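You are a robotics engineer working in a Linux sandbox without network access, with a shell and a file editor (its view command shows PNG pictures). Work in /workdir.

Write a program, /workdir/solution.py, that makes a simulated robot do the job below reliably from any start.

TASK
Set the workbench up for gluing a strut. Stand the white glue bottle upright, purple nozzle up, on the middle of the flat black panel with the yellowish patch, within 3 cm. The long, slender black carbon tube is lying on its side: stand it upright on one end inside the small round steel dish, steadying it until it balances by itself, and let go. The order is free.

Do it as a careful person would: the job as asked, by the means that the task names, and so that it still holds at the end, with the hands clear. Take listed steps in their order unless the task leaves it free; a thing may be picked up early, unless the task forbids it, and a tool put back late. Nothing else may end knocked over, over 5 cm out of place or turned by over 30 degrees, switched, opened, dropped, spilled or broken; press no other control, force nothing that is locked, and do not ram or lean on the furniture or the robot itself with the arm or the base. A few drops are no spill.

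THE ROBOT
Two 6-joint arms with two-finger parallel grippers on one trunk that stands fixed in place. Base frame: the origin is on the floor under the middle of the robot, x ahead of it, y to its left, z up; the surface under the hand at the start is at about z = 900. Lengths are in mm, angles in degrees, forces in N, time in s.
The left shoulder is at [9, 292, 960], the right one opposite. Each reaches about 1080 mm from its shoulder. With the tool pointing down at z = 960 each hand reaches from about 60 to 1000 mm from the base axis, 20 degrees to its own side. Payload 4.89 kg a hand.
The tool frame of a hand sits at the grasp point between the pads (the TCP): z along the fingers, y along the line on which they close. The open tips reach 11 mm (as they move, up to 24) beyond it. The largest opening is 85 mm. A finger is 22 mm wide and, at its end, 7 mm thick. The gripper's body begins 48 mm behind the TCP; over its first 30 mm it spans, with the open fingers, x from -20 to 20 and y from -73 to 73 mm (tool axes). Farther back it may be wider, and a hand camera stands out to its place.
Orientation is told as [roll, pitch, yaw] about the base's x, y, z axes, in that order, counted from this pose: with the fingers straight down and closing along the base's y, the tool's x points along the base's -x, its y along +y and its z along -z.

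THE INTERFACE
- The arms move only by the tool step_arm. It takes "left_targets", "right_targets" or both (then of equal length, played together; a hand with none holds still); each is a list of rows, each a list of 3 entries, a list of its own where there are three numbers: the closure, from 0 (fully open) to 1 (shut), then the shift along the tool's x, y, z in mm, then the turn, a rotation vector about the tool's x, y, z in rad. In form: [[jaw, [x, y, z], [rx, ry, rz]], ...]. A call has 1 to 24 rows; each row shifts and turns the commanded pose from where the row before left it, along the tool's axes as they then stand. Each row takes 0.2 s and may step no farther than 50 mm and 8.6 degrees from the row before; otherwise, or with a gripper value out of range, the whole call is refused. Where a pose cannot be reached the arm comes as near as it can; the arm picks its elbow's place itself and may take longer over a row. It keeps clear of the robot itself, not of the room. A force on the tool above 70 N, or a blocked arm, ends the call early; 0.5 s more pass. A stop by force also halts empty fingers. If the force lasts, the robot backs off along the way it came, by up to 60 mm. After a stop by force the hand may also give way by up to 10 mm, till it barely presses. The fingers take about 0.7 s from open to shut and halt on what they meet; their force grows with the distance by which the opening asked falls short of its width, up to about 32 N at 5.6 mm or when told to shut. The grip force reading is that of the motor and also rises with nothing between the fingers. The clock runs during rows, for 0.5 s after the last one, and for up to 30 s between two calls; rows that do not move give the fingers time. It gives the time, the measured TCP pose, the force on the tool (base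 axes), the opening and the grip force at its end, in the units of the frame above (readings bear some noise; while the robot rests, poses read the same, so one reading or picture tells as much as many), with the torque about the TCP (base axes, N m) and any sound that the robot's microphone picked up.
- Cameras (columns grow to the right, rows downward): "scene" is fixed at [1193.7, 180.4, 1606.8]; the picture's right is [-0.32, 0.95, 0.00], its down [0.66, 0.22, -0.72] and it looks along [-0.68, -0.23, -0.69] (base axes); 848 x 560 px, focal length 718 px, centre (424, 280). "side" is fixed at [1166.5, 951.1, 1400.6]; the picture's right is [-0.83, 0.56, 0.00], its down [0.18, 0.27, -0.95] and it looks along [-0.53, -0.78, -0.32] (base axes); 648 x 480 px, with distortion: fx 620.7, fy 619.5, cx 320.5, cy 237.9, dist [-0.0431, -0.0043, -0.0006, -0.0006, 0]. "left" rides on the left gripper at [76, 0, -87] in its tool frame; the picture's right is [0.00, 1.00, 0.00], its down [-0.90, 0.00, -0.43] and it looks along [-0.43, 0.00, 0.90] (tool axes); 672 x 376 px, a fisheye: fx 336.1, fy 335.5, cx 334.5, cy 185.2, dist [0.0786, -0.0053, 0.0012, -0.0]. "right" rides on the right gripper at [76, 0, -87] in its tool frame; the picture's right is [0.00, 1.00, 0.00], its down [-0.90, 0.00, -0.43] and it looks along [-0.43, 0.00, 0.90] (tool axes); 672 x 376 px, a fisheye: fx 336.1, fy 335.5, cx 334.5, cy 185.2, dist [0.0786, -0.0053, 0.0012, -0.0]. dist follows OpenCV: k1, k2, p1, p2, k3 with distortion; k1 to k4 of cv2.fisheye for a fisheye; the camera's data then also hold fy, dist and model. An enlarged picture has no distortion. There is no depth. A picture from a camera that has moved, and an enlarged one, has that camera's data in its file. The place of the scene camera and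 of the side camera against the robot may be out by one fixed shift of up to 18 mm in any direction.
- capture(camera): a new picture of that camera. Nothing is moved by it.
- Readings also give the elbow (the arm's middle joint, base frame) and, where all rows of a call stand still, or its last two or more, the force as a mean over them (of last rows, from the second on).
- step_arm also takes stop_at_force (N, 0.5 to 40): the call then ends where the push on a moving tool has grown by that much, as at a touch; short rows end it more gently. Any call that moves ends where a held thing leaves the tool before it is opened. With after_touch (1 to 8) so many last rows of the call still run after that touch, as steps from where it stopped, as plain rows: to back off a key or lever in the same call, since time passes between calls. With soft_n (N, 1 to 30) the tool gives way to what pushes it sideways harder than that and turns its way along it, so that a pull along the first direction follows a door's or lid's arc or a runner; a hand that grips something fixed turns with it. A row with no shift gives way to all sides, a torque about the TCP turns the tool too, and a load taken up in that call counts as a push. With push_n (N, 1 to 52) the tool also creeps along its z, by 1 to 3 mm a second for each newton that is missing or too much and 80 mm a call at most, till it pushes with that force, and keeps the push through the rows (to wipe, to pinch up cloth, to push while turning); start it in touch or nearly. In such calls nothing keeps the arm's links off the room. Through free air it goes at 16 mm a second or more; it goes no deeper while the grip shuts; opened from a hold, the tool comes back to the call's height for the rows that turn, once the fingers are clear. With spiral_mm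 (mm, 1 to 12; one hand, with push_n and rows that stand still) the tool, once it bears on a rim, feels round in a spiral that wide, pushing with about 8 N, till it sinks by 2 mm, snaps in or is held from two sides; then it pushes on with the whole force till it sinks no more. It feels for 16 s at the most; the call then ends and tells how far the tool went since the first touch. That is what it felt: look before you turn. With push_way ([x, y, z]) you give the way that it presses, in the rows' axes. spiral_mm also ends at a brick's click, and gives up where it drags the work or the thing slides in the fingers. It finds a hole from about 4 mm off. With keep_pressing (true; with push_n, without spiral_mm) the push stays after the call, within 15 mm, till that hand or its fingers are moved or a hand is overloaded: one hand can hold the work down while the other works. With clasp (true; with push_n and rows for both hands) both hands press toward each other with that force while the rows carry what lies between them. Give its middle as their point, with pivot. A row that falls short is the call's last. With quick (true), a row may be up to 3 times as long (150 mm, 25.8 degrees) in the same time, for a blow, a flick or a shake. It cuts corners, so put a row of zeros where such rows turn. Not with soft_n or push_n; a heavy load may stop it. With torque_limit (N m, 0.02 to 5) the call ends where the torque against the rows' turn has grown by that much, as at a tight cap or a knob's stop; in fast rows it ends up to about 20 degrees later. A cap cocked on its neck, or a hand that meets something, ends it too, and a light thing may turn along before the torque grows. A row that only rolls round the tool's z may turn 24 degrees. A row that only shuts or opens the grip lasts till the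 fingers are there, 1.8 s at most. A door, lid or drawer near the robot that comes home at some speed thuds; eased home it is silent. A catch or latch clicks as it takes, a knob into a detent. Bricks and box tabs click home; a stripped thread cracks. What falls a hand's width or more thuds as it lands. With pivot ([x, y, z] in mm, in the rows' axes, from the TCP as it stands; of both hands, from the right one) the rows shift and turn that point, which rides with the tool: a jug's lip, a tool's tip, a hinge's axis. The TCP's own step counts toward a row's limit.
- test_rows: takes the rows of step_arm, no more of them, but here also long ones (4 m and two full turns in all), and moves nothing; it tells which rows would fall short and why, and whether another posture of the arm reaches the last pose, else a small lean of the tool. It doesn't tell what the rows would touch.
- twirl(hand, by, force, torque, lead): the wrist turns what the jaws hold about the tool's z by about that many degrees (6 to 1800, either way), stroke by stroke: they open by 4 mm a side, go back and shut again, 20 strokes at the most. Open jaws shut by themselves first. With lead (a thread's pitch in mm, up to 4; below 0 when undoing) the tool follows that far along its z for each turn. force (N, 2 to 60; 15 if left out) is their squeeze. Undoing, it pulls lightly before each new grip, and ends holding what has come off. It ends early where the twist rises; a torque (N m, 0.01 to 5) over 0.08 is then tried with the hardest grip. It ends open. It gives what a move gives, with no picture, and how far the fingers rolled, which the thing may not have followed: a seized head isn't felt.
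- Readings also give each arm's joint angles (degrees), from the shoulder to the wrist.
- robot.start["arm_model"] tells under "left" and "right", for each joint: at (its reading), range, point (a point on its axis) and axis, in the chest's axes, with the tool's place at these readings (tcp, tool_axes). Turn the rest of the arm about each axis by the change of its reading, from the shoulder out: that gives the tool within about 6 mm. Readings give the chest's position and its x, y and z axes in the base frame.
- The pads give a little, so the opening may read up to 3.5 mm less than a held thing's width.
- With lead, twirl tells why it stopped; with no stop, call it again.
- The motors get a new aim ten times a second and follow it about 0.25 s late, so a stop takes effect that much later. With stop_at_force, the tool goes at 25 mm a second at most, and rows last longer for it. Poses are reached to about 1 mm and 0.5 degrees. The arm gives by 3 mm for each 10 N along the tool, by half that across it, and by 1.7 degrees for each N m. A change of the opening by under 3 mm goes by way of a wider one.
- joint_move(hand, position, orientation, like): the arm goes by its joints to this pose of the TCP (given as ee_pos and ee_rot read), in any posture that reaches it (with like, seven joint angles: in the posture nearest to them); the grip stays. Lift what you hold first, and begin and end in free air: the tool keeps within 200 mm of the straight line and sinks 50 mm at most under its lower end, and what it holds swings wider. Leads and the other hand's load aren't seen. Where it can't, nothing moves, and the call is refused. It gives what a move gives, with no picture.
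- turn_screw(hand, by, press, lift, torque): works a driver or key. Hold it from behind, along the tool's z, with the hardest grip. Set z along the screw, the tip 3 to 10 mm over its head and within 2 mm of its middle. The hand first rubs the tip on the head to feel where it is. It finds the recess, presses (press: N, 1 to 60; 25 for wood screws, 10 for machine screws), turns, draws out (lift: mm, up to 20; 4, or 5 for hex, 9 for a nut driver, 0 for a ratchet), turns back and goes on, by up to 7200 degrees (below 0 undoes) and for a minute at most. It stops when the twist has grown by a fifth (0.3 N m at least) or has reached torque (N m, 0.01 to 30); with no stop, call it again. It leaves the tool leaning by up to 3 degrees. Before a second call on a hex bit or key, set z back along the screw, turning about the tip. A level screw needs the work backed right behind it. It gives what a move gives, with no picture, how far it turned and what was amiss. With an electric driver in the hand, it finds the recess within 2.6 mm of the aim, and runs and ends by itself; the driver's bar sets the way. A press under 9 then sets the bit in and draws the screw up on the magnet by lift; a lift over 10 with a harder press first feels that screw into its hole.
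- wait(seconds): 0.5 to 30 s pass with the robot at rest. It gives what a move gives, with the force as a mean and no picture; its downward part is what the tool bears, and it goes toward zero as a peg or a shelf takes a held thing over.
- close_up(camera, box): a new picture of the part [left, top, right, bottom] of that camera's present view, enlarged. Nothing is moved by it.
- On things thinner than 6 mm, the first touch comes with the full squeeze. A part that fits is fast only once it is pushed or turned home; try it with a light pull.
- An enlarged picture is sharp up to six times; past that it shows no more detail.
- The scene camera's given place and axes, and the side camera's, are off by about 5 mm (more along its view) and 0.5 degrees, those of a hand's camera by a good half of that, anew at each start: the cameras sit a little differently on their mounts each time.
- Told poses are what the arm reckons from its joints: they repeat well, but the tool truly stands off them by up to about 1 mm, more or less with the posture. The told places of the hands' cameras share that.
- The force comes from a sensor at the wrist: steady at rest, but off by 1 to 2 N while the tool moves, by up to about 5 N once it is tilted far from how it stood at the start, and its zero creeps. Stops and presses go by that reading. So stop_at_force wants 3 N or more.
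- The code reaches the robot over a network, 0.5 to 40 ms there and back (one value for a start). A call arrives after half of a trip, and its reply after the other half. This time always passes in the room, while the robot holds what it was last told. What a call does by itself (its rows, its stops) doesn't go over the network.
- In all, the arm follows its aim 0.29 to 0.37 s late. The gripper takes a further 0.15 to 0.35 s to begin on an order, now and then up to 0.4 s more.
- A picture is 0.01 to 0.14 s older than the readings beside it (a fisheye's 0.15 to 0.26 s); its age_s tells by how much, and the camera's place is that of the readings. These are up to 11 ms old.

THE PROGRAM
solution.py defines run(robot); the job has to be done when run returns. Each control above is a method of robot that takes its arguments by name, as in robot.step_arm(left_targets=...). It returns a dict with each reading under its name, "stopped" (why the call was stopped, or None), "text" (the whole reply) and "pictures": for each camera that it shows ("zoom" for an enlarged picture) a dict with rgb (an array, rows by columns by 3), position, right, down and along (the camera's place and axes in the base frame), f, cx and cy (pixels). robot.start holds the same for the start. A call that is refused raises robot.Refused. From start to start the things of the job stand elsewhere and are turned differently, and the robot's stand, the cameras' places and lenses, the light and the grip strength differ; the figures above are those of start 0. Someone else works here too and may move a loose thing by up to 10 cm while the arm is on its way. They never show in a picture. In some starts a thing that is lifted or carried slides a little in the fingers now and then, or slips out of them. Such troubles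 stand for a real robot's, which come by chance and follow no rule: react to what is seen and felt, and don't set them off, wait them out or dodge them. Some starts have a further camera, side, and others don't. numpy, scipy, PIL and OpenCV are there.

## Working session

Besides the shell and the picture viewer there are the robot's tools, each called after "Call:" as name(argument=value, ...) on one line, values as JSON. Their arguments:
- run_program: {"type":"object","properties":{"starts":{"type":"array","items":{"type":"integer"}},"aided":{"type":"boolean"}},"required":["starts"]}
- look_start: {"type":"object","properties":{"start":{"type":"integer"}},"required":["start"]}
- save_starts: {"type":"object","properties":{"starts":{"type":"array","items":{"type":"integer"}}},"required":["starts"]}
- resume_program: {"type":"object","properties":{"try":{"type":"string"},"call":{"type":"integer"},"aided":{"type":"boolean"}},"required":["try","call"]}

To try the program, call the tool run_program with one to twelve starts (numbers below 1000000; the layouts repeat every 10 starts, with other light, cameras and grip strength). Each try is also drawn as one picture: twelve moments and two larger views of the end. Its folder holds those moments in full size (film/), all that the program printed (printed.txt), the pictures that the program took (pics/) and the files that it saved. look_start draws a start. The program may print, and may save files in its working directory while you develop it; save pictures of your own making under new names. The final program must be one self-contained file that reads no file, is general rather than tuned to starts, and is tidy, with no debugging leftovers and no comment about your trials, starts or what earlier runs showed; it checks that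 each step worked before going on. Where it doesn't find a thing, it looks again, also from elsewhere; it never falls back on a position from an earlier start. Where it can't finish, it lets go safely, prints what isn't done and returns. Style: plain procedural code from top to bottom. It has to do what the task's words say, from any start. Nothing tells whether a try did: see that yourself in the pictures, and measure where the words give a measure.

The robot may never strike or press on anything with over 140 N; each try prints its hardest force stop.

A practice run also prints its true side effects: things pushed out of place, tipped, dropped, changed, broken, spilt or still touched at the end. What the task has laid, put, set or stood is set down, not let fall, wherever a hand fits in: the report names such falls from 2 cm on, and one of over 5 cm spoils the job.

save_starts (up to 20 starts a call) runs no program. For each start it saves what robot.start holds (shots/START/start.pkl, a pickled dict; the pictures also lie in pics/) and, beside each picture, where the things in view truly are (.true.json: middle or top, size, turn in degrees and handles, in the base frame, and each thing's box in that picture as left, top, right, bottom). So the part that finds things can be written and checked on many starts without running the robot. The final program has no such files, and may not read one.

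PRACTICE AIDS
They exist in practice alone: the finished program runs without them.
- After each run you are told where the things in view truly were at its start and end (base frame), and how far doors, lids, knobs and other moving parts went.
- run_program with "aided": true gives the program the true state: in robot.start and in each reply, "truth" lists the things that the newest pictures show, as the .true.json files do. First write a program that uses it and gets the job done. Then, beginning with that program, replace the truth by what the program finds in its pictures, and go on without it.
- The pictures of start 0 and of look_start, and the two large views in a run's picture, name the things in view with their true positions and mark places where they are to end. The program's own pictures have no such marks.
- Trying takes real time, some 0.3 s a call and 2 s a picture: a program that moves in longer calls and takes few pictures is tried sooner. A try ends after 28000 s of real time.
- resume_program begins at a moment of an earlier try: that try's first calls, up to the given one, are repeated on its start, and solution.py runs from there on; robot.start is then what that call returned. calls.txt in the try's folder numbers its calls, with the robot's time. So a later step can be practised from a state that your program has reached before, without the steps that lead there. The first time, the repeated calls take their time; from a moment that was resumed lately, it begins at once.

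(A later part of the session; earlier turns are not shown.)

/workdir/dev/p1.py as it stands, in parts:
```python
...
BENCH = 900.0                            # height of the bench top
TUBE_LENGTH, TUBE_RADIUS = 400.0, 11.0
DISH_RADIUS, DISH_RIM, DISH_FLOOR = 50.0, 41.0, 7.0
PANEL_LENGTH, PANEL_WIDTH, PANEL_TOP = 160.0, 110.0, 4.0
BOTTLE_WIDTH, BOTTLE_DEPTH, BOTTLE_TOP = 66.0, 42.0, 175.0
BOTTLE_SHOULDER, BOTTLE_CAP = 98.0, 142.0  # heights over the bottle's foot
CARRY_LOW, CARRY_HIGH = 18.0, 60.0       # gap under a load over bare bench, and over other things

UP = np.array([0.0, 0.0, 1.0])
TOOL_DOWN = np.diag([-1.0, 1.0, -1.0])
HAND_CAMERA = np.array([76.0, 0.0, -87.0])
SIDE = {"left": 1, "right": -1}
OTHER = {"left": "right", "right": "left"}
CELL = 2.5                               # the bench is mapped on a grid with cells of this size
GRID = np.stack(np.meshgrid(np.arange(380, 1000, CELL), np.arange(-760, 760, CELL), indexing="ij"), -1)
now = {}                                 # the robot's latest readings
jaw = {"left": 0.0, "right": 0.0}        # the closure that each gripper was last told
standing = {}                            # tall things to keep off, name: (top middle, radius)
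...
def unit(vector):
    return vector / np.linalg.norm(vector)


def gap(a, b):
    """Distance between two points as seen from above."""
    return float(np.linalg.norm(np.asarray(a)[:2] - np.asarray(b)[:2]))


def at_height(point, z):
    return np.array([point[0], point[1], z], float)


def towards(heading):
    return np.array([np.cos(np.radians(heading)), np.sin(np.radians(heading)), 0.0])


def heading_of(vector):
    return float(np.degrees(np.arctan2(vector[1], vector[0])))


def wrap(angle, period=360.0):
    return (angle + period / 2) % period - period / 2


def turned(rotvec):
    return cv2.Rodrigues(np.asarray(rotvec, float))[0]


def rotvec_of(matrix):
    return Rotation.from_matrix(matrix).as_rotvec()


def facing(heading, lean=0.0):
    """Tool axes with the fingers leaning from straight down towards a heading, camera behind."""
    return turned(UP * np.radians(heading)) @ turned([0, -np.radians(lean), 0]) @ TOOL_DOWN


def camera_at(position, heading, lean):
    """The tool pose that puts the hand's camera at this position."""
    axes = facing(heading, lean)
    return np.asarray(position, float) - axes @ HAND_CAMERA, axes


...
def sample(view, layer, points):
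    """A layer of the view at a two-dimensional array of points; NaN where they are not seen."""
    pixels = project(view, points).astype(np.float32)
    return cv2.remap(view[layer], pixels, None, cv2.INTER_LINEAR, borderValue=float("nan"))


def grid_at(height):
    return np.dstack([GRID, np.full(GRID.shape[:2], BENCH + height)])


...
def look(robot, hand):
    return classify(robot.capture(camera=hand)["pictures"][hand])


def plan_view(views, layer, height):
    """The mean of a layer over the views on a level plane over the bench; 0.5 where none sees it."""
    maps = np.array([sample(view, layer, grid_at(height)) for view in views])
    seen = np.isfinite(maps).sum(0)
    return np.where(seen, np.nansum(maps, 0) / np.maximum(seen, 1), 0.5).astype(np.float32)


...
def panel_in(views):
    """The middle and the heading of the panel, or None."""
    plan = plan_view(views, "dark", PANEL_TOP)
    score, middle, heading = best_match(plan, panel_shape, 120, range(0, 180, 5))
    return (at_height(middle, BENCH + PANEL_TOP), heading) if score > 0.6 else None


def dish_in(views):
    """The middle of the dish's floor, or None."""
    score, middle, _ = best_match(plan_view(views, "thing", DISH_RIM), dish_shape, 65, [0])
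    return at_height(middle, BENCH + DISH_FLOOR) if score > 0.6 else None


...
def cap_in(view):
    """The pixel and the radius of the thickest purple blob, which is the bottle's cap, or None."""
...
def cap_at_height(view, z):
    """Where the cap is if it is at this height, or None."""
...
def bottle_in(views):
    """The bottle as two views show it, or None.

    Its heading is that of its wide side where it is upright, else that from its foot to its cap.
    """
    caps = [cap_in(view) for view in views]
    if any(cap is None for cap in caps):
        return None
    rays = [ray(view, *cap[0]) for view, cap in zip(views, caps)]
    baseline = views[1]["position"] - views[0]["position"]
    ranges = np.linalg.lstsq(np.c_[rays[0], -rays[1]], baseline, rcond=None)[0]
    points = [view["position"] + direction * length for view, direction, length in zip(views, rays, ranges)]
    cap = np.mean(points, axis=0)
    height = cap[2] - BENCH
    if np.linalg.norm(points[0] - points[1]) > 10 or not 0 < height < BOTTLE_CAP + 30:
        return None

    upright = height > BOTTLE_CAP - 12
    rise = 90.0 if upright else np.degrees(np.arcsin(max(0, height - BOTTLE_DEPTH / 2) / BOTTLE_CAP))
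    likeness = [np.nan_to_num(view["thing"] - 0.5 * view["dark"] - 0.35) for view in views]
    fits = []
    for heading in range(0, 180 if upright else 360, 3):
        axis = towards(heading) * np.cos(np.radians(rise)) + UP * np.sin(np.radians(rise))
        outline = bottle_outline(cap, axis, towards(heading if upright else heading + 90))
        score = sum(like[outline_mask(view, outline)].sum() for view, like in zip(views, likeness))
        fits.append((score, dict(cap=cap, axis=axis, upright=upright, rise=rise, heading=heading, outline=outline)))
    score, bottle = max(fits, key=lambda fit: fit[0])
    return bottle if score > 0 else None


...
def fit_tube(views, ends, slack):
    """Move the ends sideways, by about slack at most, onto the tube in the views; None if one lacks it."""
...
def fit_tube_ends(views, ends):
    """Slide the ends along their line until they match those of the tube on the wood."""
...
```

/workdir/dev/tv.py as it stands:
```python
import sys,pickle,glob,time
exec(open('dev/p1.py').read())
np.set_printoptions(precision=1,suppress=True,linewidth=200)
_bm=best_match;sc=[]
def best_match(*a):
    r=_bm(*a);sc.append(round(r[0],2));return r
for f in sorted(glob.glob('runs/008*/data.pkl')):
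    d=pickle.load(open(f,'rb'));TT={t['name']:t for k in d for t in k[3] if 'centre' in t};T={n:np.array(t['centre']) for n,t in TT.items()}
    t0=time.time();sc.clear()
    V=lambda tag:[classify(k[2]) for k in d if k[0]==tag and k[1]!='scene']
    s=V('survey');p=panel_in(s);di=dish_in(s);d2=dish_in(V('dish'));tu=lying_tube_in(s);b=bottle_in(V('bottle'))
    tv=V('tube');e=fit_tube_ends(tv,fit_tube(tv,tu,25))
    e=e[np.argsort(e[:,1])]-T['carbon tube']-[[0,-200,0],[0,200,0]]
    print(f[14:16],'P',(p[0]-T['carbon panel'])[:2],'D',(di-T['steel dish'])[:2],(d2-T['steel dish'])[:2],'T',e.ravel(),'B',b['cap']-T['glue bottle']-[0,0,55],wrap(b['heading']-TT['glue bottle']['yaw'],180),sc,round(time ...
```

```bash
cd /workdir; python3 - <<'E'
s=open('dev/p1.py').read()
s=s.replace('''def plan_view(views, layer, height):
    """The mean of a layer over the views on a level plane over the bench; 0.5 where none sees it."""
    maps = np.array([sample(view, layer, grid_at(height)) for view in views])
    seen = np.isfinite(maps).sum(0)
    return np.where(seen, np.nansum(maps, 0) / np.maximum(seen, 1), 0.5).astype(np.float32)
''','''def plan_view(views, layer, height, combine=np.fmin):
    """A layer of the views, laid on a level plane over the bench; 0.5 where none of them sees it."""
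    return np.nan_to_num(combine.reduce([sample(view, layer, grid_at(height)) for view in views]), nan=0.5)
''')
s=s.replace('plan = plan_view(views, "dark", PANEL_TOP)','plan = plan_view(views, "dark", PANEL_TOP, np.fmax)')
old=s[s.index('    cap = np.mean(points, axis=0)'):s.index('    likeness =')]
s=s.replace(old,'''    height = np.mean(points, axis=0)[2] - BENCH
    if np.linalg.norm(points[0] - points[1]) > 10 or not -10 < height < BOTTLE_TOP + 30:
        return None

    upright = height > BOTTLE_CAP - 22
    if upright:
        height, rise = BOTTLE_CAP, 90.0
    elif height < BOTTLE_DEPTH / 2 + 12:
        height, rise = BOTTLE_DEPTH / 2, 0.0
    else:
        rise = np.degrees(np.arcsin((height - BOTTLE_DEPTH / 2) / BOTTLE_CAP))
    cap = np.mean([cap_at_height(view, BENCH + height) for view in views], axis=0)
''')
s=s.replace("dict(cap=cap, axis=axis, upright=upright, rise=rise, heading=heading, outline=outline)","dict(cap=cap, axis=axis, upright=upright, rise=rise, heading=heading)")
s=s.replace('''CARRY_LOW, CARRY_HIGH = 18.0, 60.0       # gap under a load over bare bench, and over other things
''','''
CAP_GRIP, BODY_GRIP = 150.0, 78.0        # heights over its foot at which the bottle is gripped
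TUBE_GRIP = 13.0                         # how far beyond the TCP the tube lies in the fingers
HOVER = BENCH + BOTTLE_TOP + 50          # height at which the fingers clear the standing bottle
CARRY_LOW, CARRY_HIGH = 18.0, 62.0       # gap under a load over bare bench, and over other things
LOOKOUTS = [(410, 260, 1450, 8), (500, 240, 1380, 14), (400, 430, 1420, 0)]  # camera x, |y|, z, lean
''')
open('dev/p1.py','w').write(s)
E
cat > dev/p2.py <<'E'


# ---------------------------------------------------------------- the arms

def pose(hand):
    axes = Rotation.from_euler("xyz", now[hand + "_ee_rot"], degrees=True).as_matrix() @ TOOL_DOWN
    return np.array(now[hand + "_ee_pos"], float), axes


def opening(hand):
    return now[hand + "_grip_width"]


def steps_between(start, goal, length, angle):
    """Poses on the straight way to a goal, no more than a length and an angle apart."""
    shift, turn = goal[0] - start[0], rotvec_of(start[1].T @ goal[1])
    count = int(np.ceil(max(1, np.linalg.norm(shift) / length, np.degrees(np.linalg.norm(turn)) / angle)))
    return [(start[0] + shift * k / count, start[1] @ turned(turn * k / count)) for k in range(1, count + 1)]


def arm_at(hand, angles):
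    """The tool's position and axes, and each joint's place and axis, at these joint angles."""
    model = now["arm_model"][hand]
    axes, shift = np.eye(3), np.array(now["chest position"], float)
    points, ways = [], []
    for point, way, change in zip(np.array(model["point"]), np.array(model["axis"]), angles - model["at"]):
        points.append(axes @ point + shift)
        ways.append(axes @ way)
        axes = axes @ turned(way * np.radians(change))
        shift = points[-1] - axes @ point
    return axes @ model["tcp"] + shift, axes @ np.transpose(model["tool_axes"]), np.array(points), np.array(ways)


def solve_arm(hand, goal, angles):
    """Joint angles near the given ones for a tool pose, well inside their ranges, or None."""
    low, high = np.transpose(now["arm_model"][hand]["range"])
    margin = np.where(high > low, 8, 0)
    for _ in range(25):
        position, axes, points, ways = arm_at(hand, angles)
        error = np.r_[goal[0] - position, 200 * rotvec_of(goal[1] @ axes.T)]
        if np.linalg.norm(error) < 1:
            inside = np.all(angles >= low + margin) and np.all(angles <= high - margin)
            return angles if inside and abs(angles[5]) > 12 else None
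        jacobian = np.vstack([np.cross(ways, position - points).T, 200 * ways.T])
        change = jacobian.T @ np.linalg.solve(jacobian @ jacobian.T + 25 * np.eye(6), error)
        angles = angles + np.degrees(change) / max(1, np.abs(change).max() / 0.3)
    return None


def arm_is_clear(hand, angles):
    """Whether wrist and camera stay over the bench, and the arm off the tall things."""
    position, axes, points, _ = arm_at(hand, angles)
    camera = position + axes @ HAND_CAMERA
    if points[3:6, 2].min() < BENCH + 85 or camera[2] < BENCH + 50:
        return False
    corners = np.vstack([points[3:], position])
    links = np.linspace(corners[:-1], corners[1:], 8).reshape(-1, 3)
    return not any(gap(point, top) < radius + 65 and point[2] < top[2] + 65
                   for top, radius in standing.values() for point in links)


def poses_in_reach(hand, poses):
    """How many of the poses the hand can go through in turn, on straight ways from where it is."""
    start, angles = pose(hand), np.array(now[hand + "_joint angles"], float)
    for count, goal in enumerate(poses):
        for step in steps_between(start, goal, 50, 12):
            angles = solve_arm(hand, step, angles)
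            if angles is None or not arm_is_clear(hand, angles):
                return count
        start = goal
    return len(poses)


def in_reach(hand, poses):
    return poses_in_reach(hand, poses) == len(poses)


def send(robot, hand, rows, **options):
    """Play rows for one hand; tells whether all of them ran."""
    for first in range(0, len(rows), 24):
        now.update(robot.step_arm(**{hand + "_targets": rows[first:first + 24]}, **options))
        if now["stopped"]:
            return False
    return True


def follow(robot, hand, poses, speed=200, force=None):
    """Go straight through the poses (speed in mm/s), stopping at a force; tells whether it got there."""
    rows, last = [], pose(hand)
    for goal in poses:
        for step in steps_between(last, goal, speed * 0.2, np.clip(speed / 20, 3, 8)):
            rows.append([jaw[hand], (last[1].T @ (step[0] - last[0])).tolist(),
                         rotvec_of(last[1].T @ step[1]).tolist()])
            last = step
    ran = send(robot, hand, rows, **({"stop_at_force": force} if force else {}))
    return ran and np.linalg.norm(pose(hand)[0] - last[0]) < 6


def shift_by(robot, hand, offset, speed=100, force=None):
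    position, axes = pose(hand)
    return follow(robot, hand, [(position + offset, axes)], speed, force)


def rise_to(robot, hand, z):
    shift_by(robot, hand, UP * max(0, z - pose(hand)[0][2]))


def grip(robot, hand, closure, pause=0.0):
    """Set the closure, hold still for a pause, and give the opening."""
    jaw[hand] = closure
    send(robot, hand, [[closure, [0, 0, 0], [0, 0, 0]]] * (1 + int(pause / 0.2)))
    return opening(hand)


def touch_down(robot, hand, depth, speed):
    """Lower by up to a depth until two light stops in a row come at one height; tells if they did."""
    position, axes = pose(hand)
    last_stop = np.inf
    for _ in range(8):
        if follow(robot, hand, [(position - UP * depth, axes)], speed, force=3):
            return False
        height = pose(hand)[0][2]
        if abs(height - last_stop) < 2.5:
            return True
        last_stop = height
    return False


def lookout(hand, place=LOOKOUTS[0]):
    x, y, z, lean = place
    return camera_at([x, SIDE[hand] * y, z], 0, lean)


def park(robot, hand, place=LOOKOUTS[0]):
    goal = lookout(hand, place)
    if np.linalg.norm(pose(hand)[0] - goal[0]) > 5:
        follow(robot, hand, [goal])


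def search(robot, *finders):
    """Look over the bench from one lookout after another till every finder has found its thing.

    Gives the finds (None for a thing not found) and the last views.
    """
    finds, views = [None] * len(finders), []
    for place in LOOKOUTS:
        for hand in SIDE:
            if place is LOOKOUTS[0] or in_reach(hand, [lookout(hand, place)]):
                park(robot, hand, place)
        views = [look(robot, hand) for hand in SIDE]
        finds = [finder(views) if find is None else find for find, finder in zip(finds, finders)]
        if all(find is not None for find in finds):
            break
    for hand in SIDE:
        park(robot, hand)
    return finds, views


def two_views(robot, hand, target, offsets):
    """Views of a target from the first two of these camera offsets that the hand can take up."""
    views = []
    for offset in offsets:
        slant = np.degrees(np.arctan2(np.hypot(*offset[:2]), offset[2]))
        viewpoint = camera_at(target + offset, heading_of(-offset), slant - 17)
        if len(views) < 2 and in_reach(hand, [viewpoint]) and follow(robot, hand, [viewpoint]):
            views.append(look(robot, hand))
    return views if len(views) == 2 else None


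def nearer_hand(point):
    return "left" if point[1] > 0 else "right"


# ---------------------------------------------------------------- free room on the bench

def cell_of(point):
    index = np.rint((point[:2] - GRID[0, 0]) / CELL).astype(int)
    return tuple(np.clip(index, 0, np.array(GRID.shape[:2]) - 1))


def distance_from(mask):
    return ndimage.distance_transform_edt(~mask) * CELL


def obstacles(views, bottle, panel, dish):
    """The cells where the bottle cannot stand: off the bench, not seen, or taken by another thing."""
    blocked = ndimage.binary_opening(plan_view(views, "thing", TUBE_RADIUS) >= 0.5)
    along, across = (np.abs((GRID - panel[0][:2]) @ towards(panel[1] + turn)[:2]) for turn in (0, 90))
    blocked &= (along > PANEL_LENGTH / 2 + 12) | (across > PANEL_WIDTH / 2 + 12)
    for point in np.linspace(bottle["cap"] + bottle["axis"] * 10, bottle["cap"] - bottle["axis"] * 125, 10):
        blocked &= np.linalg.norm(GRID - point[:2], axis=-1) > 45
    return blocked | (np.linalg.norm(GRID - dish[:2], axis=-1) < DISH_RADIUS)


def spare_room(blocked, edgewise):
    """For each cell, the room left round the bottle: turned any way, or with its wide side along y."""
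    if not edgewise:
        return distance_from(blocked) - np.hypot(BOTTLE_WIDTH, BOTTLE_DEPTH) / 2
    smear = np.ones((1, 2 * int(BOTTLE_WIDTH / 3 / CELL) + 1), bool)
    return distance_from(ndimage.binary_dilation(blocked, smear)) - BOTTLE_DEPTH / 2 - 2


def near_edge(blocked):
    """The cells so close to the bench's front edge that a toppling bottle could go over it."""
    return distance_from(np.cumsum(~blocked, axis=0) == 0) < 90


def find_route(blocked, start, goal):
    """Waypoints from start to goal that keep to bare bench, well away from things and the edge."""
    room = spare_room(blocked, edgewise=True)
    cost = (1 + 40 * (room < 4) + 6 * np.exp(-np.maximum(room, 0) / 12) + 8 * near_edge(blocked)).ravel()
    cells = np.arange(cost.size).reshape(blocked.shape)
    moves = [(cells[:-1], cells[1:], 1), (cells[:, :-1], cells[:, 1:], 1),
             (cells[:-1, :-1], cells[1:, 1:], 2 ** 0.5), (cells[:-1, 1:], cells[1:, :-1], 2 ** 0.5)]
    links = np.hstack([[a.ravel(), b.ravel(), (cost[a] + cost[b]).ravel() * length] for a, b, length in moves])
    graph = sparse.csr_matrix((links[2], links[:2].astype(int)), shape=(cost.size, cost.size))
    _, onward = dijkstra(graph, directed=False, indices=cells[cell_of(goal)], return_predecessors=True)
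    path = [cells[cell_of(start)]]
    while onward[path[-1]] >= 0:
        path.append(onward[path[-1]])
    picks = np.linspace(0, len(path) - 1, 2 + len(path) // 18).astype(int)
    return [start[:2], *GRID.reshape(-1, 2)[np.array(path)[picks[1:-1]]], goal[:2]]


def is_free(room, start, end):
    return all(room[cell_of(point)] > 3 for point in np.linspace(start, end, 15))


def free_spot(blocked, near, radius):
    """The place closest to a point that has bare bench for a radius round it."""
    cost = np.linalg.norm(GRID - near[:2], axis=-1)
    cost += 20 * np.maximum(0, radius - distance_from(blocked)) + 200 * near_edge(blocked)
    return GRID[np.unravel_index(cost.argmin(), cost.shape)]


# ---------------------------------------------------------------- placing the bottle

def rough_cap_in(views):
    """Where the cap is if the bottle stands, by the view that shows it largest, or None."""
    shown = [(cap[1], view) for view in views if (cap := cap_in(view))]
    return cap_at_height(max(shown, key=lambda pair: pair[0])[1], BENCH + BOTTLE_CAP) if shown else None


def inspect_bottle(robot, rough_cap):
    """Look at the bottle from close by, and from elsewhere if need be; gives it and the views."""
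    hand = nearer_hand(rough_cap)
    offsets = np.array([[-130, -90, 260], [-130, 90, 260], [-230, 70, 300], [-230, -70, 300], [-60, 0, 280]])
    for choice in (offsets, offsets[::-1]):
        views = two_views(robot, hand, rough_cap, choice)
        bottle = views and bottle_in(views)
        if bottle:
            return bottle, views
    return None, []


def plan_carry(bottle, route, blocked):
    """Choose the hand and the grip that take the bottle farthest along the route, or None.

    Fingers straight down on its flat sides come first; they lean only where the reach asks for it.
    Gives the hand, the axes for gripping and for carrying, and the legs as (end, is it free).
    """
    any_way, edgewise = spare_room(blocked, False), spare_room(blocked, True)
    for lean in (0, 20, 35):
        plans = []
        for hand in SIDE:
            if lean:
                outward = heading_of(route[0] - np.array(now[hand + "_elbow"][:2]))
                turns = [(outward, outward)]
            else:
                turns = [(bottle["heading"], 90), (bottle["heading"] - 180, -90)]
            for first, then in turns:
                if abs(first) > 140:
                    continue
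                gripping, carrying = facing(first, lean), facing(then, lean)
                room = any_way if lean else edgewise
                legs = [(route[0], is_free(any_way if abs(first - then) > 10 else room, route[0], route[0]))]
                legs += [(end, is_free(room, start, end)) for start, end in zip(route, route[1:])]
                poses = [(at_height(route[0], BENCH + HOVER_GAP), gripping)]
                poses += [(at_height(end, HOVER), carrying) for end in route]
                count = poses_in_reach(hand, poses) - 1
                while 0 < count < len(route) and not is_free(room, route[count - 1], route[count - 1]):
                    count -= 1
                if count == len(route) or count > 2:
                    plans.append((hand, gripping, carrying, legs[:count]))
        if plans:
            return max(plans, key=lambda plan: len(plan[3]))
    return None


def has_slid(robot, hand, gripped):
    """Whether the cap has left the place in the fingers that it had when it was gripped."""
    cap = cap_in(look(robot, hand)) if opening(hand) > 24 else None
    return cap is None or np.linalg.norm(cap[0] - gripped[0]) > 14 or abs(cap[1] / gripped[1] - 1) > 0.15


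def dish_has_moved(robot, hand, dish):
    seen = dish_in([look(robot, hand)])
    return seen is not None and gap(seen, dish) > 18


def carry_bottle(robot, bottle, goal, dish, blocked):
    """Take the standing bottle by its cap and carry it towards the goal, as far as one hand gets.

    It goes slowly and just over the bench, and is set down early if it slides or the way changes.
    """
    plan = plan_carry(bottle, find_route(blocked, bottle["cap"], goal), blocked)
    if plan is None:
        return
    hand, gripping, carrying, legs = plan
    park(robot, OTHER[hand])
    if not follow(robot, hand, [(at_height(bottle["cap"], HOVER), gripping)]):
        return
    cap = cap_at_height(look(robot, hand), BENCH + BOTTLE_CAP)
    if cap is None or gap(cap, bottle["cap"]) > 15:
        return
    follow(robot, hand, [(at_height(cap, HOVER - 20), gripping)], 100)
    arrived = follow(robot, hand, [(at_height(cap, BENCH + CAP_GRIP), gripping)], 25, force=6)
    gripped = cap_in(look(robot, hand)) if arrived and 24 < grip(robot, hand, 1.0) < 36 else None

    for end, free in legs if gripped else []:
        z = BENCH + CAP_GRIP + (CARRY_LOW if free else CARRY_HIGH)
        position, axes = pose(hand)
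        if abs(z - position[2]) > 5:
            follow(robot, hand, [(at_height(position, z), axes)], 40)
            if has_slid(robot, hand, gripped) and (free or opening(hand) < 8):
                break
        if not follow(robot, hand, [(at_height(end, z), carrying)], 25, force=6):
            break
        if has_slid(robot, hand, gripped) and (free or opening(hand) < 8):
            break
        if free and gap(end, dish) < 250 and dish_has_moved(robot, OTHER[hand], dish):
            break

    if gripped and opening(hand) > 8:
        touch_down(robot, hand, pose(hand)[0][2] - BENCH - CAP_GRIP + 10, 10)
    grip(robot, hand, 0.0)
    rise_to(robot, hand, HOVER)


def sweep(start, end, first, last):
    """Poses from one point to another while (heading, lean) goes from first to last."""
    return [(point, facing(*angles)) for point, angles in zip(np.linspace(start, end, 7), np.linspace(first, last, 7))]


def plan_righting(bottle, blocked):
    """A hand and its poses for a fallen bottle (over it, at it, then on to where it is lowered), or None.

    If no hand can turn it upright from where it lies, it is first laid down in a handier place.
    """
    middle = bottle["cap"] - bottle["axis"] * (BOTTLE_CAP - BODY_GRIP)
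    middle[2] = max(middle[2], BENCH + 26)
    heading, hands = wrap(bottle["heading"]), [nearer_hand(middle), OTHER[nearer_hand(middle)]]
    spot = at_height(free_spot(blocked, middle, 60), BENCH + BODY_GRIP + 45)
    options = [(hand, spot, (heading, lean - 90 + bottle["rise"]), (end, lean))
               for lean in (45, 55) for hand in hands for end in (np.clip(heading, -45, 45), 0, heading)]
    for hand in hands:
        spot = at_height(free_spot(blocked, np.array([660, SIDE[hand] * 380]), 100), BENCH + 26 + CARRY_HIGH)
        for first, rise in ((heading, bottle["rise"]), (wrap(heading + 180), -bottle["rise"])):
            options.append((hand, spot, (first, rise), (np.copysign(90, first), 0)))
    for hand, spot, first, last in options:
        axes, lifted = facing(*first), middle + UP * CARRY_HIGH
        poses = [(middle + UP * 130, axes), (middle, axes), (lifted, axes),
                 *sweep(at_height(spot, lifted[2]), spot, first, last)]
        lowered, over = (spot - UP * 45, poses[-1][1]), (at_height(spot, HOVER), poses[-1][1])
        if in_reach(hand, [*poses, lowered, over, lookout(hand)]):
            return hand, poses
    return None


def right_bottle(robot, bottle, blocked):
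    """Take a fallen bottle by its body and stand it up on a free spot."""
    for hand in SIDE:
        park(robot, hand)
    plan = plan_righting(bottle, blocked)
    if plan is None:
        return
    hand, poses = plan
    follow(robot, hand, [poses[0], (poses[1][0] + UP * 55, poses[1][1])])
    follow(robot, hand, [poses[1]], 25, force=6)
    if pose(hand)[0][2] < poses[1][0][2] + 12 and 35 < grip(robot, hand, 1.0) < 76:
        follow(robot, hand, poses[2:], 60)
        if opening(hand) > 8:
            touch_down(robot, hand, pose(hand)[0][2] - BENCH - 20, 10)
    grip(robot, hand, 0.0)
    shift_by(robot, hand, -pose(hand)[1][:, 2] * 120)
    rise_to(robot, hand, HOVER + 30)


def place_bottle(robot):
    """Look and carry, by turns, until the bottle is seen standing on the middle of the panel."""
    standing.pop("bottle", None)
    bottle = None
    for _ in range(20):
        (rough_cap, panel, dish), views = search(robot, rough_cap_in, panel_in, dish_in)
        if rough_cap is None or panel is None or dish is None:
            break
        bottle, close_views = inspect_bottle(robot, rough_cap)
        if bottle is None:
            continue
        if bottle["upright"] and gap(bottle["cap"], panel[0]) < 16:
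            standing["bottle"] = at_height(bottle["cap"], panel[0][2] + BOTTLE_TOP), BOTTLE_WIDTH / 2
            return True
        blocked = obstacles(views + close_views, bottle, panel, dish)
        if bottle["upright"]:
            carry_bottle(robot, bottle, panel[0], dish, blocked)
        else:
            right_bottle(robot, bottle, blocked)
    if bottle:
        standing["bottle"] = bottle["cap"] + UP * (BOTTLE_TOP - BOTTLE_CAP), BOTTLE_WIDTH / 2
    return False


# ---------------------------------------------------------------- standing the tube up

def inspect_lying_tube(robot, ends):
    """The ends of the lying tube by two close views, or None."""
    middle = ends.mean(0)
    across = towards(wrap(heading_of(ends[1] - ends[0]) + 90, 180))
    offsets = [UP * 370 - across * distance for distance in (190, 40, 300)]
    views = two_views(robot, "right" if middle[1] < 120 else "left", middle, offsets)
    ends = views and fit_tube(views, ends, 30)
    if ends is None:
        return None
    ends = fit_tube_ends(views, ends)
    if ends[:, 2].max() < BENCH + TUBE_RADIUS + 14:
        ends[:, 2] = BENCH + TUBE_RADIUS
    return ends


def holding(middle, heading, rise):
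    """The tool pose that holds the tube by its middle, its head towards a heading and raised by an angle."""
    axes = facing(heading, rise)
    return middle - axes[:, 2] * TUBE_GRIP, axes


def raising(ends, heading):
    """Poses that lift the tube off the bench and tip it upright, the fingers then towards a heading."""
    middle, axis = ends.mean(0), unit(ends[1] - ends[0])
    first = heading + wrap(heading_of(axis) - heading), np.degrees(np.arcsin(axis[2]))
    poses = [holding(middle, *first)]
    for turn, rise in np.linspace(first, (heading, 90), 10):
        z = ends[:, 2].min() - TUBE_RADIUS + CARRY_HIGH + TUBE_LENGTH / 2 * abs(np.sin(np.radians(rise)))
        poses.append(holding(at_height(middle, max(z, middle[2] + 20) + 5), turn, rise))
    return poses


def plan_raising(ends, dish):
    """The hand, the ends as (foot, head) and the heading with which the tube gets into the dish, or None."""
    for hand in ("right", "left"):
        for heading in -SIDE[hand] * np.array([45, 30, 15, 60, 0]):
            for order in sorted((ends, ends[::-1]), key=lambda pair: (pair[0] - pair[1]) @ towards(heading)):
                poses = raising(order, heading)
                over, placed = (holding(dish + UP * (TUBE_LENGTH / 2 + lift), heading, 90) for lift in (CARRY_HIGH, 0))
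                drawn_back = placed[0] - placed[1][:, 2] * 110, placed[1]
                hover = poses[0][0] + UP * 140, poses[0][1]
                if in_reach(hand, [hover, *poses, over, placed, drawn_back, lookout(hand)]):
                    return hand, order, heading
    return None


def pick_up_tube(robot, hand, ends, heading):
    """Grip the tube by its middle and tip it upright; gives the poses gone through, or None."""
    position, axes = raising(ends, heading)[0]
    if not follow(robot, hand, [(position + UP * 140, axes)]):
        return None
    views = [look(robot, hand)]
    seen = fit_tube(views, ends, 15)
    if seen is None:
        return None
    poses = raising(fit_tube_ends(views, seen), heading)
    position, axes = poses[0]
    grip(robot, hand, 0.4)
    follow(robot, hand, [(position + UP * 100, axes), (position + UP * 42, axes)], 150)
    follow(robot, hand, [(position + UP * 8, axes)], 25, force=6)
    if touch_down(robot, hand, pose(hand)[0][2] - position[2] + 10, 7):
        shift_by(robot, hand, UP * 4)
    if abs(grip(robot, hand, 1.0) - 2 * TUBE_RADIUS) < 5:
        poses[0] = pose(hand)
        if follow(robot, hand, poses[1:], 75) and opening(hand) > TUBE_RADIUS:
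            return poses
    lay_tube_back(robot, hand, poses[:2])
    return None


def lay_tube_back(robot, hand, poses):
    """Go back through the poses that raised the tube, if it is still held, and let go of it."""
    if abs(opening(hand) - 2 * TUBE_RADIUS) < 5:
        follow(robot, hand, poses[:0:-1], 75)
        touch_down(robot, hand, pose(hand)[0][2] - poses[0][0][2] + 5, 15)
    grip(robot, hand, 0.4)
    rise_to(robot, hand, HOVER)
    grip(robot, hand, 0.0)


def held_ends(hand):
    """Where foot and head of the tube are if it sits in the fingers as it was gripped."""
    position, axes = pose(hand)
    return position + axes[:, 2] * TUBE_GRIP + np.outer([1, -1], axes[:, 0]) * TUBE_LENGTH / 2


def inspect_upright_tube(robot, holder, ends, dish):
    """The ends of the upright tube and the dish, as the other hand sees them from two sides, or None."""
    watcher = OTHER[holder]
    offsets = [towards(SIDE[watcher] * bearing) * 320 + UP * 290 for bearing in (100, 170, 135, 85)]
    target = at_height(ends[0], BENCH + 140)
    for choice in (offsets, offsets[::-1]):
        views = two_views(robot, watcher, target, choice)
        if views:
            seen, seen_dish = fit_tube(views, ends, 25), dish_in(views)
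            if seen is not None and seen_dish is not None and gap(seen_dish, dish) < 150:
                return seen, seen_dish
    return None


def tilt_of(ends):
    return np.degrees(np.arccos(unit(ends[1] - ends[0])[2]))


def seat_tube(robot, hand, dish):
    """Bring the held tube down on the middle of the dish's floor until it is seen to stand plumb there."""
    position, axes = pose(hand)
    hover = position[2]
    follow(robot, hand, [(position + at_height(dish - held_ends(hand)[0], 0), axes)], 75)
    ends, touching = held_ends(hand), False
    for _ in range(8):
        seen = inspect_upright_tube(robot, hand, ends, dish) if opening(hand) > TUBE_RADIUS else None
        if seen is None:
            break
        ends, dish = seen
        if touching and tilt_of(ends) < 1.4 and gap(ends[0], dish) < 11:
            return ends
        position, axes = pose(hand)
        in_hand = (ends - position) @ axes
        axis = unit(ends[1] - ends[0])
        plumb = turned(np.cross(axis, UP) * (tilt_of(ends) > 0.9))
        goal = at_height(dish - plumb @ (ends[0] - position), hover), plumb @ axes
        if not in_reach(hand, [goal]):
            break
        follow(robot, hand, [(at_height(position, hover), axes), goal], 60)
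        touching = False
        if gap(ends[0], dish) < 25 and tilt_of(ends) < 4:
            shift_by(robot, hand, UP * (dish[2] + 14 - held_ends(hand)[0][2]), 20, force=4)
            touching = touch_down(robot, hand, held_ends(hand)[0][2] - dish[2] + 12, 5)
        position, axes = pose(hand)
        ends = position + in_hand @ axes.T
    rise_to(robot, hand, hover)
    return None


def release_tube(robot, hand):
    """Ease the fingers off, let the tube settle between them, then open and draw the hand back."""
    grip(robot, hand, 0.67, pause=2.0)
    grip(robot, hand, 0.45, pause=1.0)
    grip(robot, hand, 0.0, pause=0.4)
    shift_by(robot, hand, -pose(hand)[1][:, 2] * 110, 60)


def stand_tube(robot):
    """Pick the tube up and stand it in the dish, until it is seen to stand there by itself."""
    for _ in range(6):
        (ends, dish), _ = search(robot, lying_tube_in, dish_in)
        if ends is None or dish is None:
            return False
        ends = inspect_lying_tube(robot, ends)
        park(robot, "left")
        plan = None if ends is None else plan_raising(ends, dish)
        if plan is None:
            continue
        hand, ends, heading = plan
        park(robot, OTHER[hand])
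        poses = pick_up_tube(robot, hand, ends, heading)
        if poses is None:
            continue
        ends = seat_tube(robot, hand, dish)
        if ends is None:
            park(robot, OTHER[hand])
            lay_tube_back(robot, hand, poses)
            continue
        release_tube(robot, hand)
        park(robot, hand)
        seen = inspect_upright_tube(robot, hand, ends, at_height(ends[0], dish[2]))
        if seen and tilt_of(seen[0]) < 3 and gap(seen[0][0], seen[1]) < DISH_RADIUS - TUBE_RADIUS:
            standing["tube"] = at_height(seen[0][1], dish[2] + TUBE_LENGTH), TUBE_RADIUS + 30
            return True
    return False


# ---------------------------------------------------------------- the job

def bottle_is_on_panel(robot):
    (cap, panel), _ = search(robot, rough_cap_in, panel_in)
    return cap is not None and panel is not None and gap(cap, panel[0]) < 24


def run(robot):
    now.update(robot.start)
    bottle_placed = place_bottle(robot)
    tube_stands = stand_tube(robot)
    if bottle_placed and not bottle_is_on_panel(robot):
        bottle_placed = place_bottle(robot)
    for hand in SIDE:
        park(robot, hand)
    print("The glue bottle stands on the panel." if bottle_placed
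          else "Not done: the glue bottle does not stand on the middle of the panel.")
    print("The tube stands in the dish." if tube_stands
          else "Not done: the tube does not stand in the dish.")
E
sed -i 's/at_height(route\[0\], BENCH + HOVER_GAP)/at_height(route[0], HOVER)/' dev/p2.py
cat > dev/trace.py <<'E'


# ---- development tracing
import functools as _ft, time as _time, pickle as _pk
_log=open('log.txt','w');_depth=[0]
def _f(x):
    if isinstance(x,dict):
        if 'rgb' in x: return 'view'
        return '{'+' '.join(f'{k}:{_f(v)}' for k,v in x.items())+'}'
    if isinstance(x,np.ndarray):
        if x.size>12: return 'arr'
        if x.shape==(3,3): return 'R'+str(Rotation.from_matrix(x@TOOL_DOWN).as_euler('xyz',degrees=True).round().astype(int).tolist())
        return str(x.round(1).tolist())
    if isinstance(x,(list,tuple)):
        return '['+' '.join(_f(v) for v in x)+']' if len(x)<5 else f'[{len(x)}: {_f(x[0])} .. {_f(x[-1])}]'
    if isinstance(x,(float,np.floating)): return f'{x:.2f}'
    if callable(x) or type(x).__name__=='Robot': return ''
    return str(x)
def _wrap(name,args=True):
    fn=globals()[name]
    def w(*a,**k):
        _depth[0]+=1;t=_time.process_time()
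        try: r=fn(*a,**k)
        finally: _depth[0]-=1
        extra=''
        if name in('follow','grip','touch_down'):
            h=a[1];extra=f" at {now[h+'_ee_pos']} w{now[h+'_grip_width']} F{now[h+'_wrist_force']} {(now['stopped'] or '')[:75]}"
        if name=='inspect_upright_tube' and r: extra=f' tilt {tilt_of(r[0]):.2f} off {gap(r[0][0],r[1]):.1f}'
        _log.write(f"{now.get('time_s')} {' '*_depth[0]}{name} {_f(list(a[1:] if name!='has_slid' else a[2:])) if args else ''} -> {_f(r)}{extra}\n");_log.flush()
        return r
    globals()[name]=w
import warnings as _w;_w.simplefilter('ignore')
for _n in 'follow grip touch_down has_slid'.split(): _wrap(_n)
for _n in 'best_match cap_in bottle_in plan_carry dish_has_moved carry_bottle plan_righting right_bottle place_bottle inspect_lying_tube plan_raising pick_up_tube lay_tube_back inspect_upright_tube seat_tube stand_tube bottle_is_on_panel fit_tube'.split(): _wrap(_n,False)
_fr=find_route;_nr=[0]
def find_route(b,s,g):
    r=_fr(b,s,g);im=cv2.cvtColor((~b).astype(np.uint8)*255,cv2.COLOR_GRAY2BGR)
    for p in r: cv2.circle(im,tuple(int(v) for v in cell_of(p)[::-1]),2,(0,0,255),-1)
    cv2.imwrite(f'route{_nr[0]}.png',im);_nr[0]+=1;return r
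E
cat > dev/mk.sh <<'E'
#!/bin/sh
cd /workdir; cat dev/p1.py dev/p2.py "$@" > solution.py; python3 -m py_compile solution.py
E
chmod +x dev/mk.sh; dev/mk.sh dev/trace.py; python3 dev/tv.py | cut -c1-150
```

```text
20 P [-2.5 -2. ] D [-2.5 -2.5] [ 0.  -7.5] T [1.6 1.  2.  0.6 1.  1.1] B [ 0.5 -0.2  0. ] 2.0 [0.86, 0.85, 0.88, 0.95, 0.91] 2.1
21 P [-0.5  1. ] D [-2.5  0. ] [ 0.  -2.5] T [-5.1  2.5 -2.  -4.3  2.5  0.2] B [-3.   0.6  0. ] 0.0 [0.87, 0.81, 0.84, 0.92, 0.94] 1.8
22 P [-7.  -2.5] D [-7.5  2.5] [-2.5 -5. ] T [-4.2  2.   3.8 -5.8  2.   2.4] B [-2.3  3.6  0. ] 1.0 [0.89, 0.85, 0.78, 0.92, 0.89] 1.9
23 P [-1.5 -1.5] D [0. 0.] [ 0.  -2.5] T [-0.6  0.  -4.1  0.9 -0.  -5.2] B [0.8 0.8 0. ] -15.0 [0.92, 0.85, 0.87, 0.95, 0.94] 1.8
24 P [-2.5 -0.5] D [-5.  -2.5] [-2.5 -2.5] T [-0.4 -3.5 -3.7 -0.4 -3.5 -4.8] B [-0.9  0.7  0. ] 3.0 [0.89, 0.86, 0.85, 0.92, 0.93] 1.9
25 P [-3.5 -4. ] D [ 0.  -2.5] [ 2.5 -2.5] T [ 1.2  0.5  0.  -1.3  0.5  0.2] B [ 0.4 -0.3  0. ] -2.0 [0.81, 0.84, 0.86, 0.93, 0.89] 1.9
26 P [ 2.  -0.5] D [0. 0.] [ 0.  -2.5] T [ 0.6  3.5 -0.5  1.4  3.5 -1.4] B [1.3 1.4 0. ] 1.0 [0.86, 0.85, 0.82, 0.91, 0.96] 1.8
27 P [-1. -5.] D [-2.5 -2.5] [ 2.5 -5. ] T [-1.4  0.5  8.5 -3.   0.5  6.8] B [-1.6  0.1  0. ] 1.0 [0.85, 0.85, 0.8, 0.9, 0.89] 1.7
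28 P [ 1.  -2.5] D [ 2.5 -2.5] [ 2.5 -2.5] T [-0.1  3.5 -1.   0.3  3.5 -2. ] B [-0.7  1.7  0. ] 5.0 [0.91, 0.87, 0.82, 0.92, 0.9] 1.9
29 P [-5. -5.] D [-2.5 -2.5] [-5.  0.] T [ 0.2  3.  -1.1  0.8  3.  -2.7] B [-0.5  2.1  0. ] -14.0 [0.88, 0.84, 0.85, 0.92, 0.87] 2.3
```

Call:
run_program(starts=[0])

```text
start 0: the program ran to its end; ended at 199 s after 157 calls; force stops 0; side effects: none; picture: runs/010_start0/film.png
truly, at the start (base frame, mm): glue bottle middle [619.0, -366.0, 987.0], turned 172.0 degrees; carbon panel middle [700.0, 272.0, 902.0], turned -7.0 degrees; carbon tube middle [603.0, -50.0, 911.0], turned -90.0 degrees; steel dish middle [740.0, -20.0, 921.0], turned -90.0 degrees
truly, at the end (base frame, mm): glue bottle middle [694.0, 264.0, 991.0], turned 92.0 degrees; carbon panel middle [700.0, 272.0, 902.0], turned -7.0 degrees; carbon tube middle [740.0, -20.0, 1107.0], turned -164.0 degrees; steel dish middle [740.0, -20.0, 921.0], turned -90.0 degrees
truly, parts that move: shrink sleeve slides from -12 (shut) to 76 (open) mm: -0 at the start, -0 to -0 on the way, -0 at the end; outer jig screw turns from 0 (shut) to 612 (open) degrees: 0 at the start, 0 to 0 on the way, 0 at the end; near jig screw turns from 0 (shut) to 612 (open) degrees: 0 at the start, 0 to 0 on the way, 0 at the end; wrench thumb screw turns from -315 (shut) to 1440 (open) degrees: 0 at the start, 0 to 0 on the way, 0 at the end; wrench jaw slides from -4 (shut) to 16 (open) mm: 0 at the start, 0 to 0 on the way, 0 at the end
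The glue bottle stands on the panel.
The tube stands in the dish.
```

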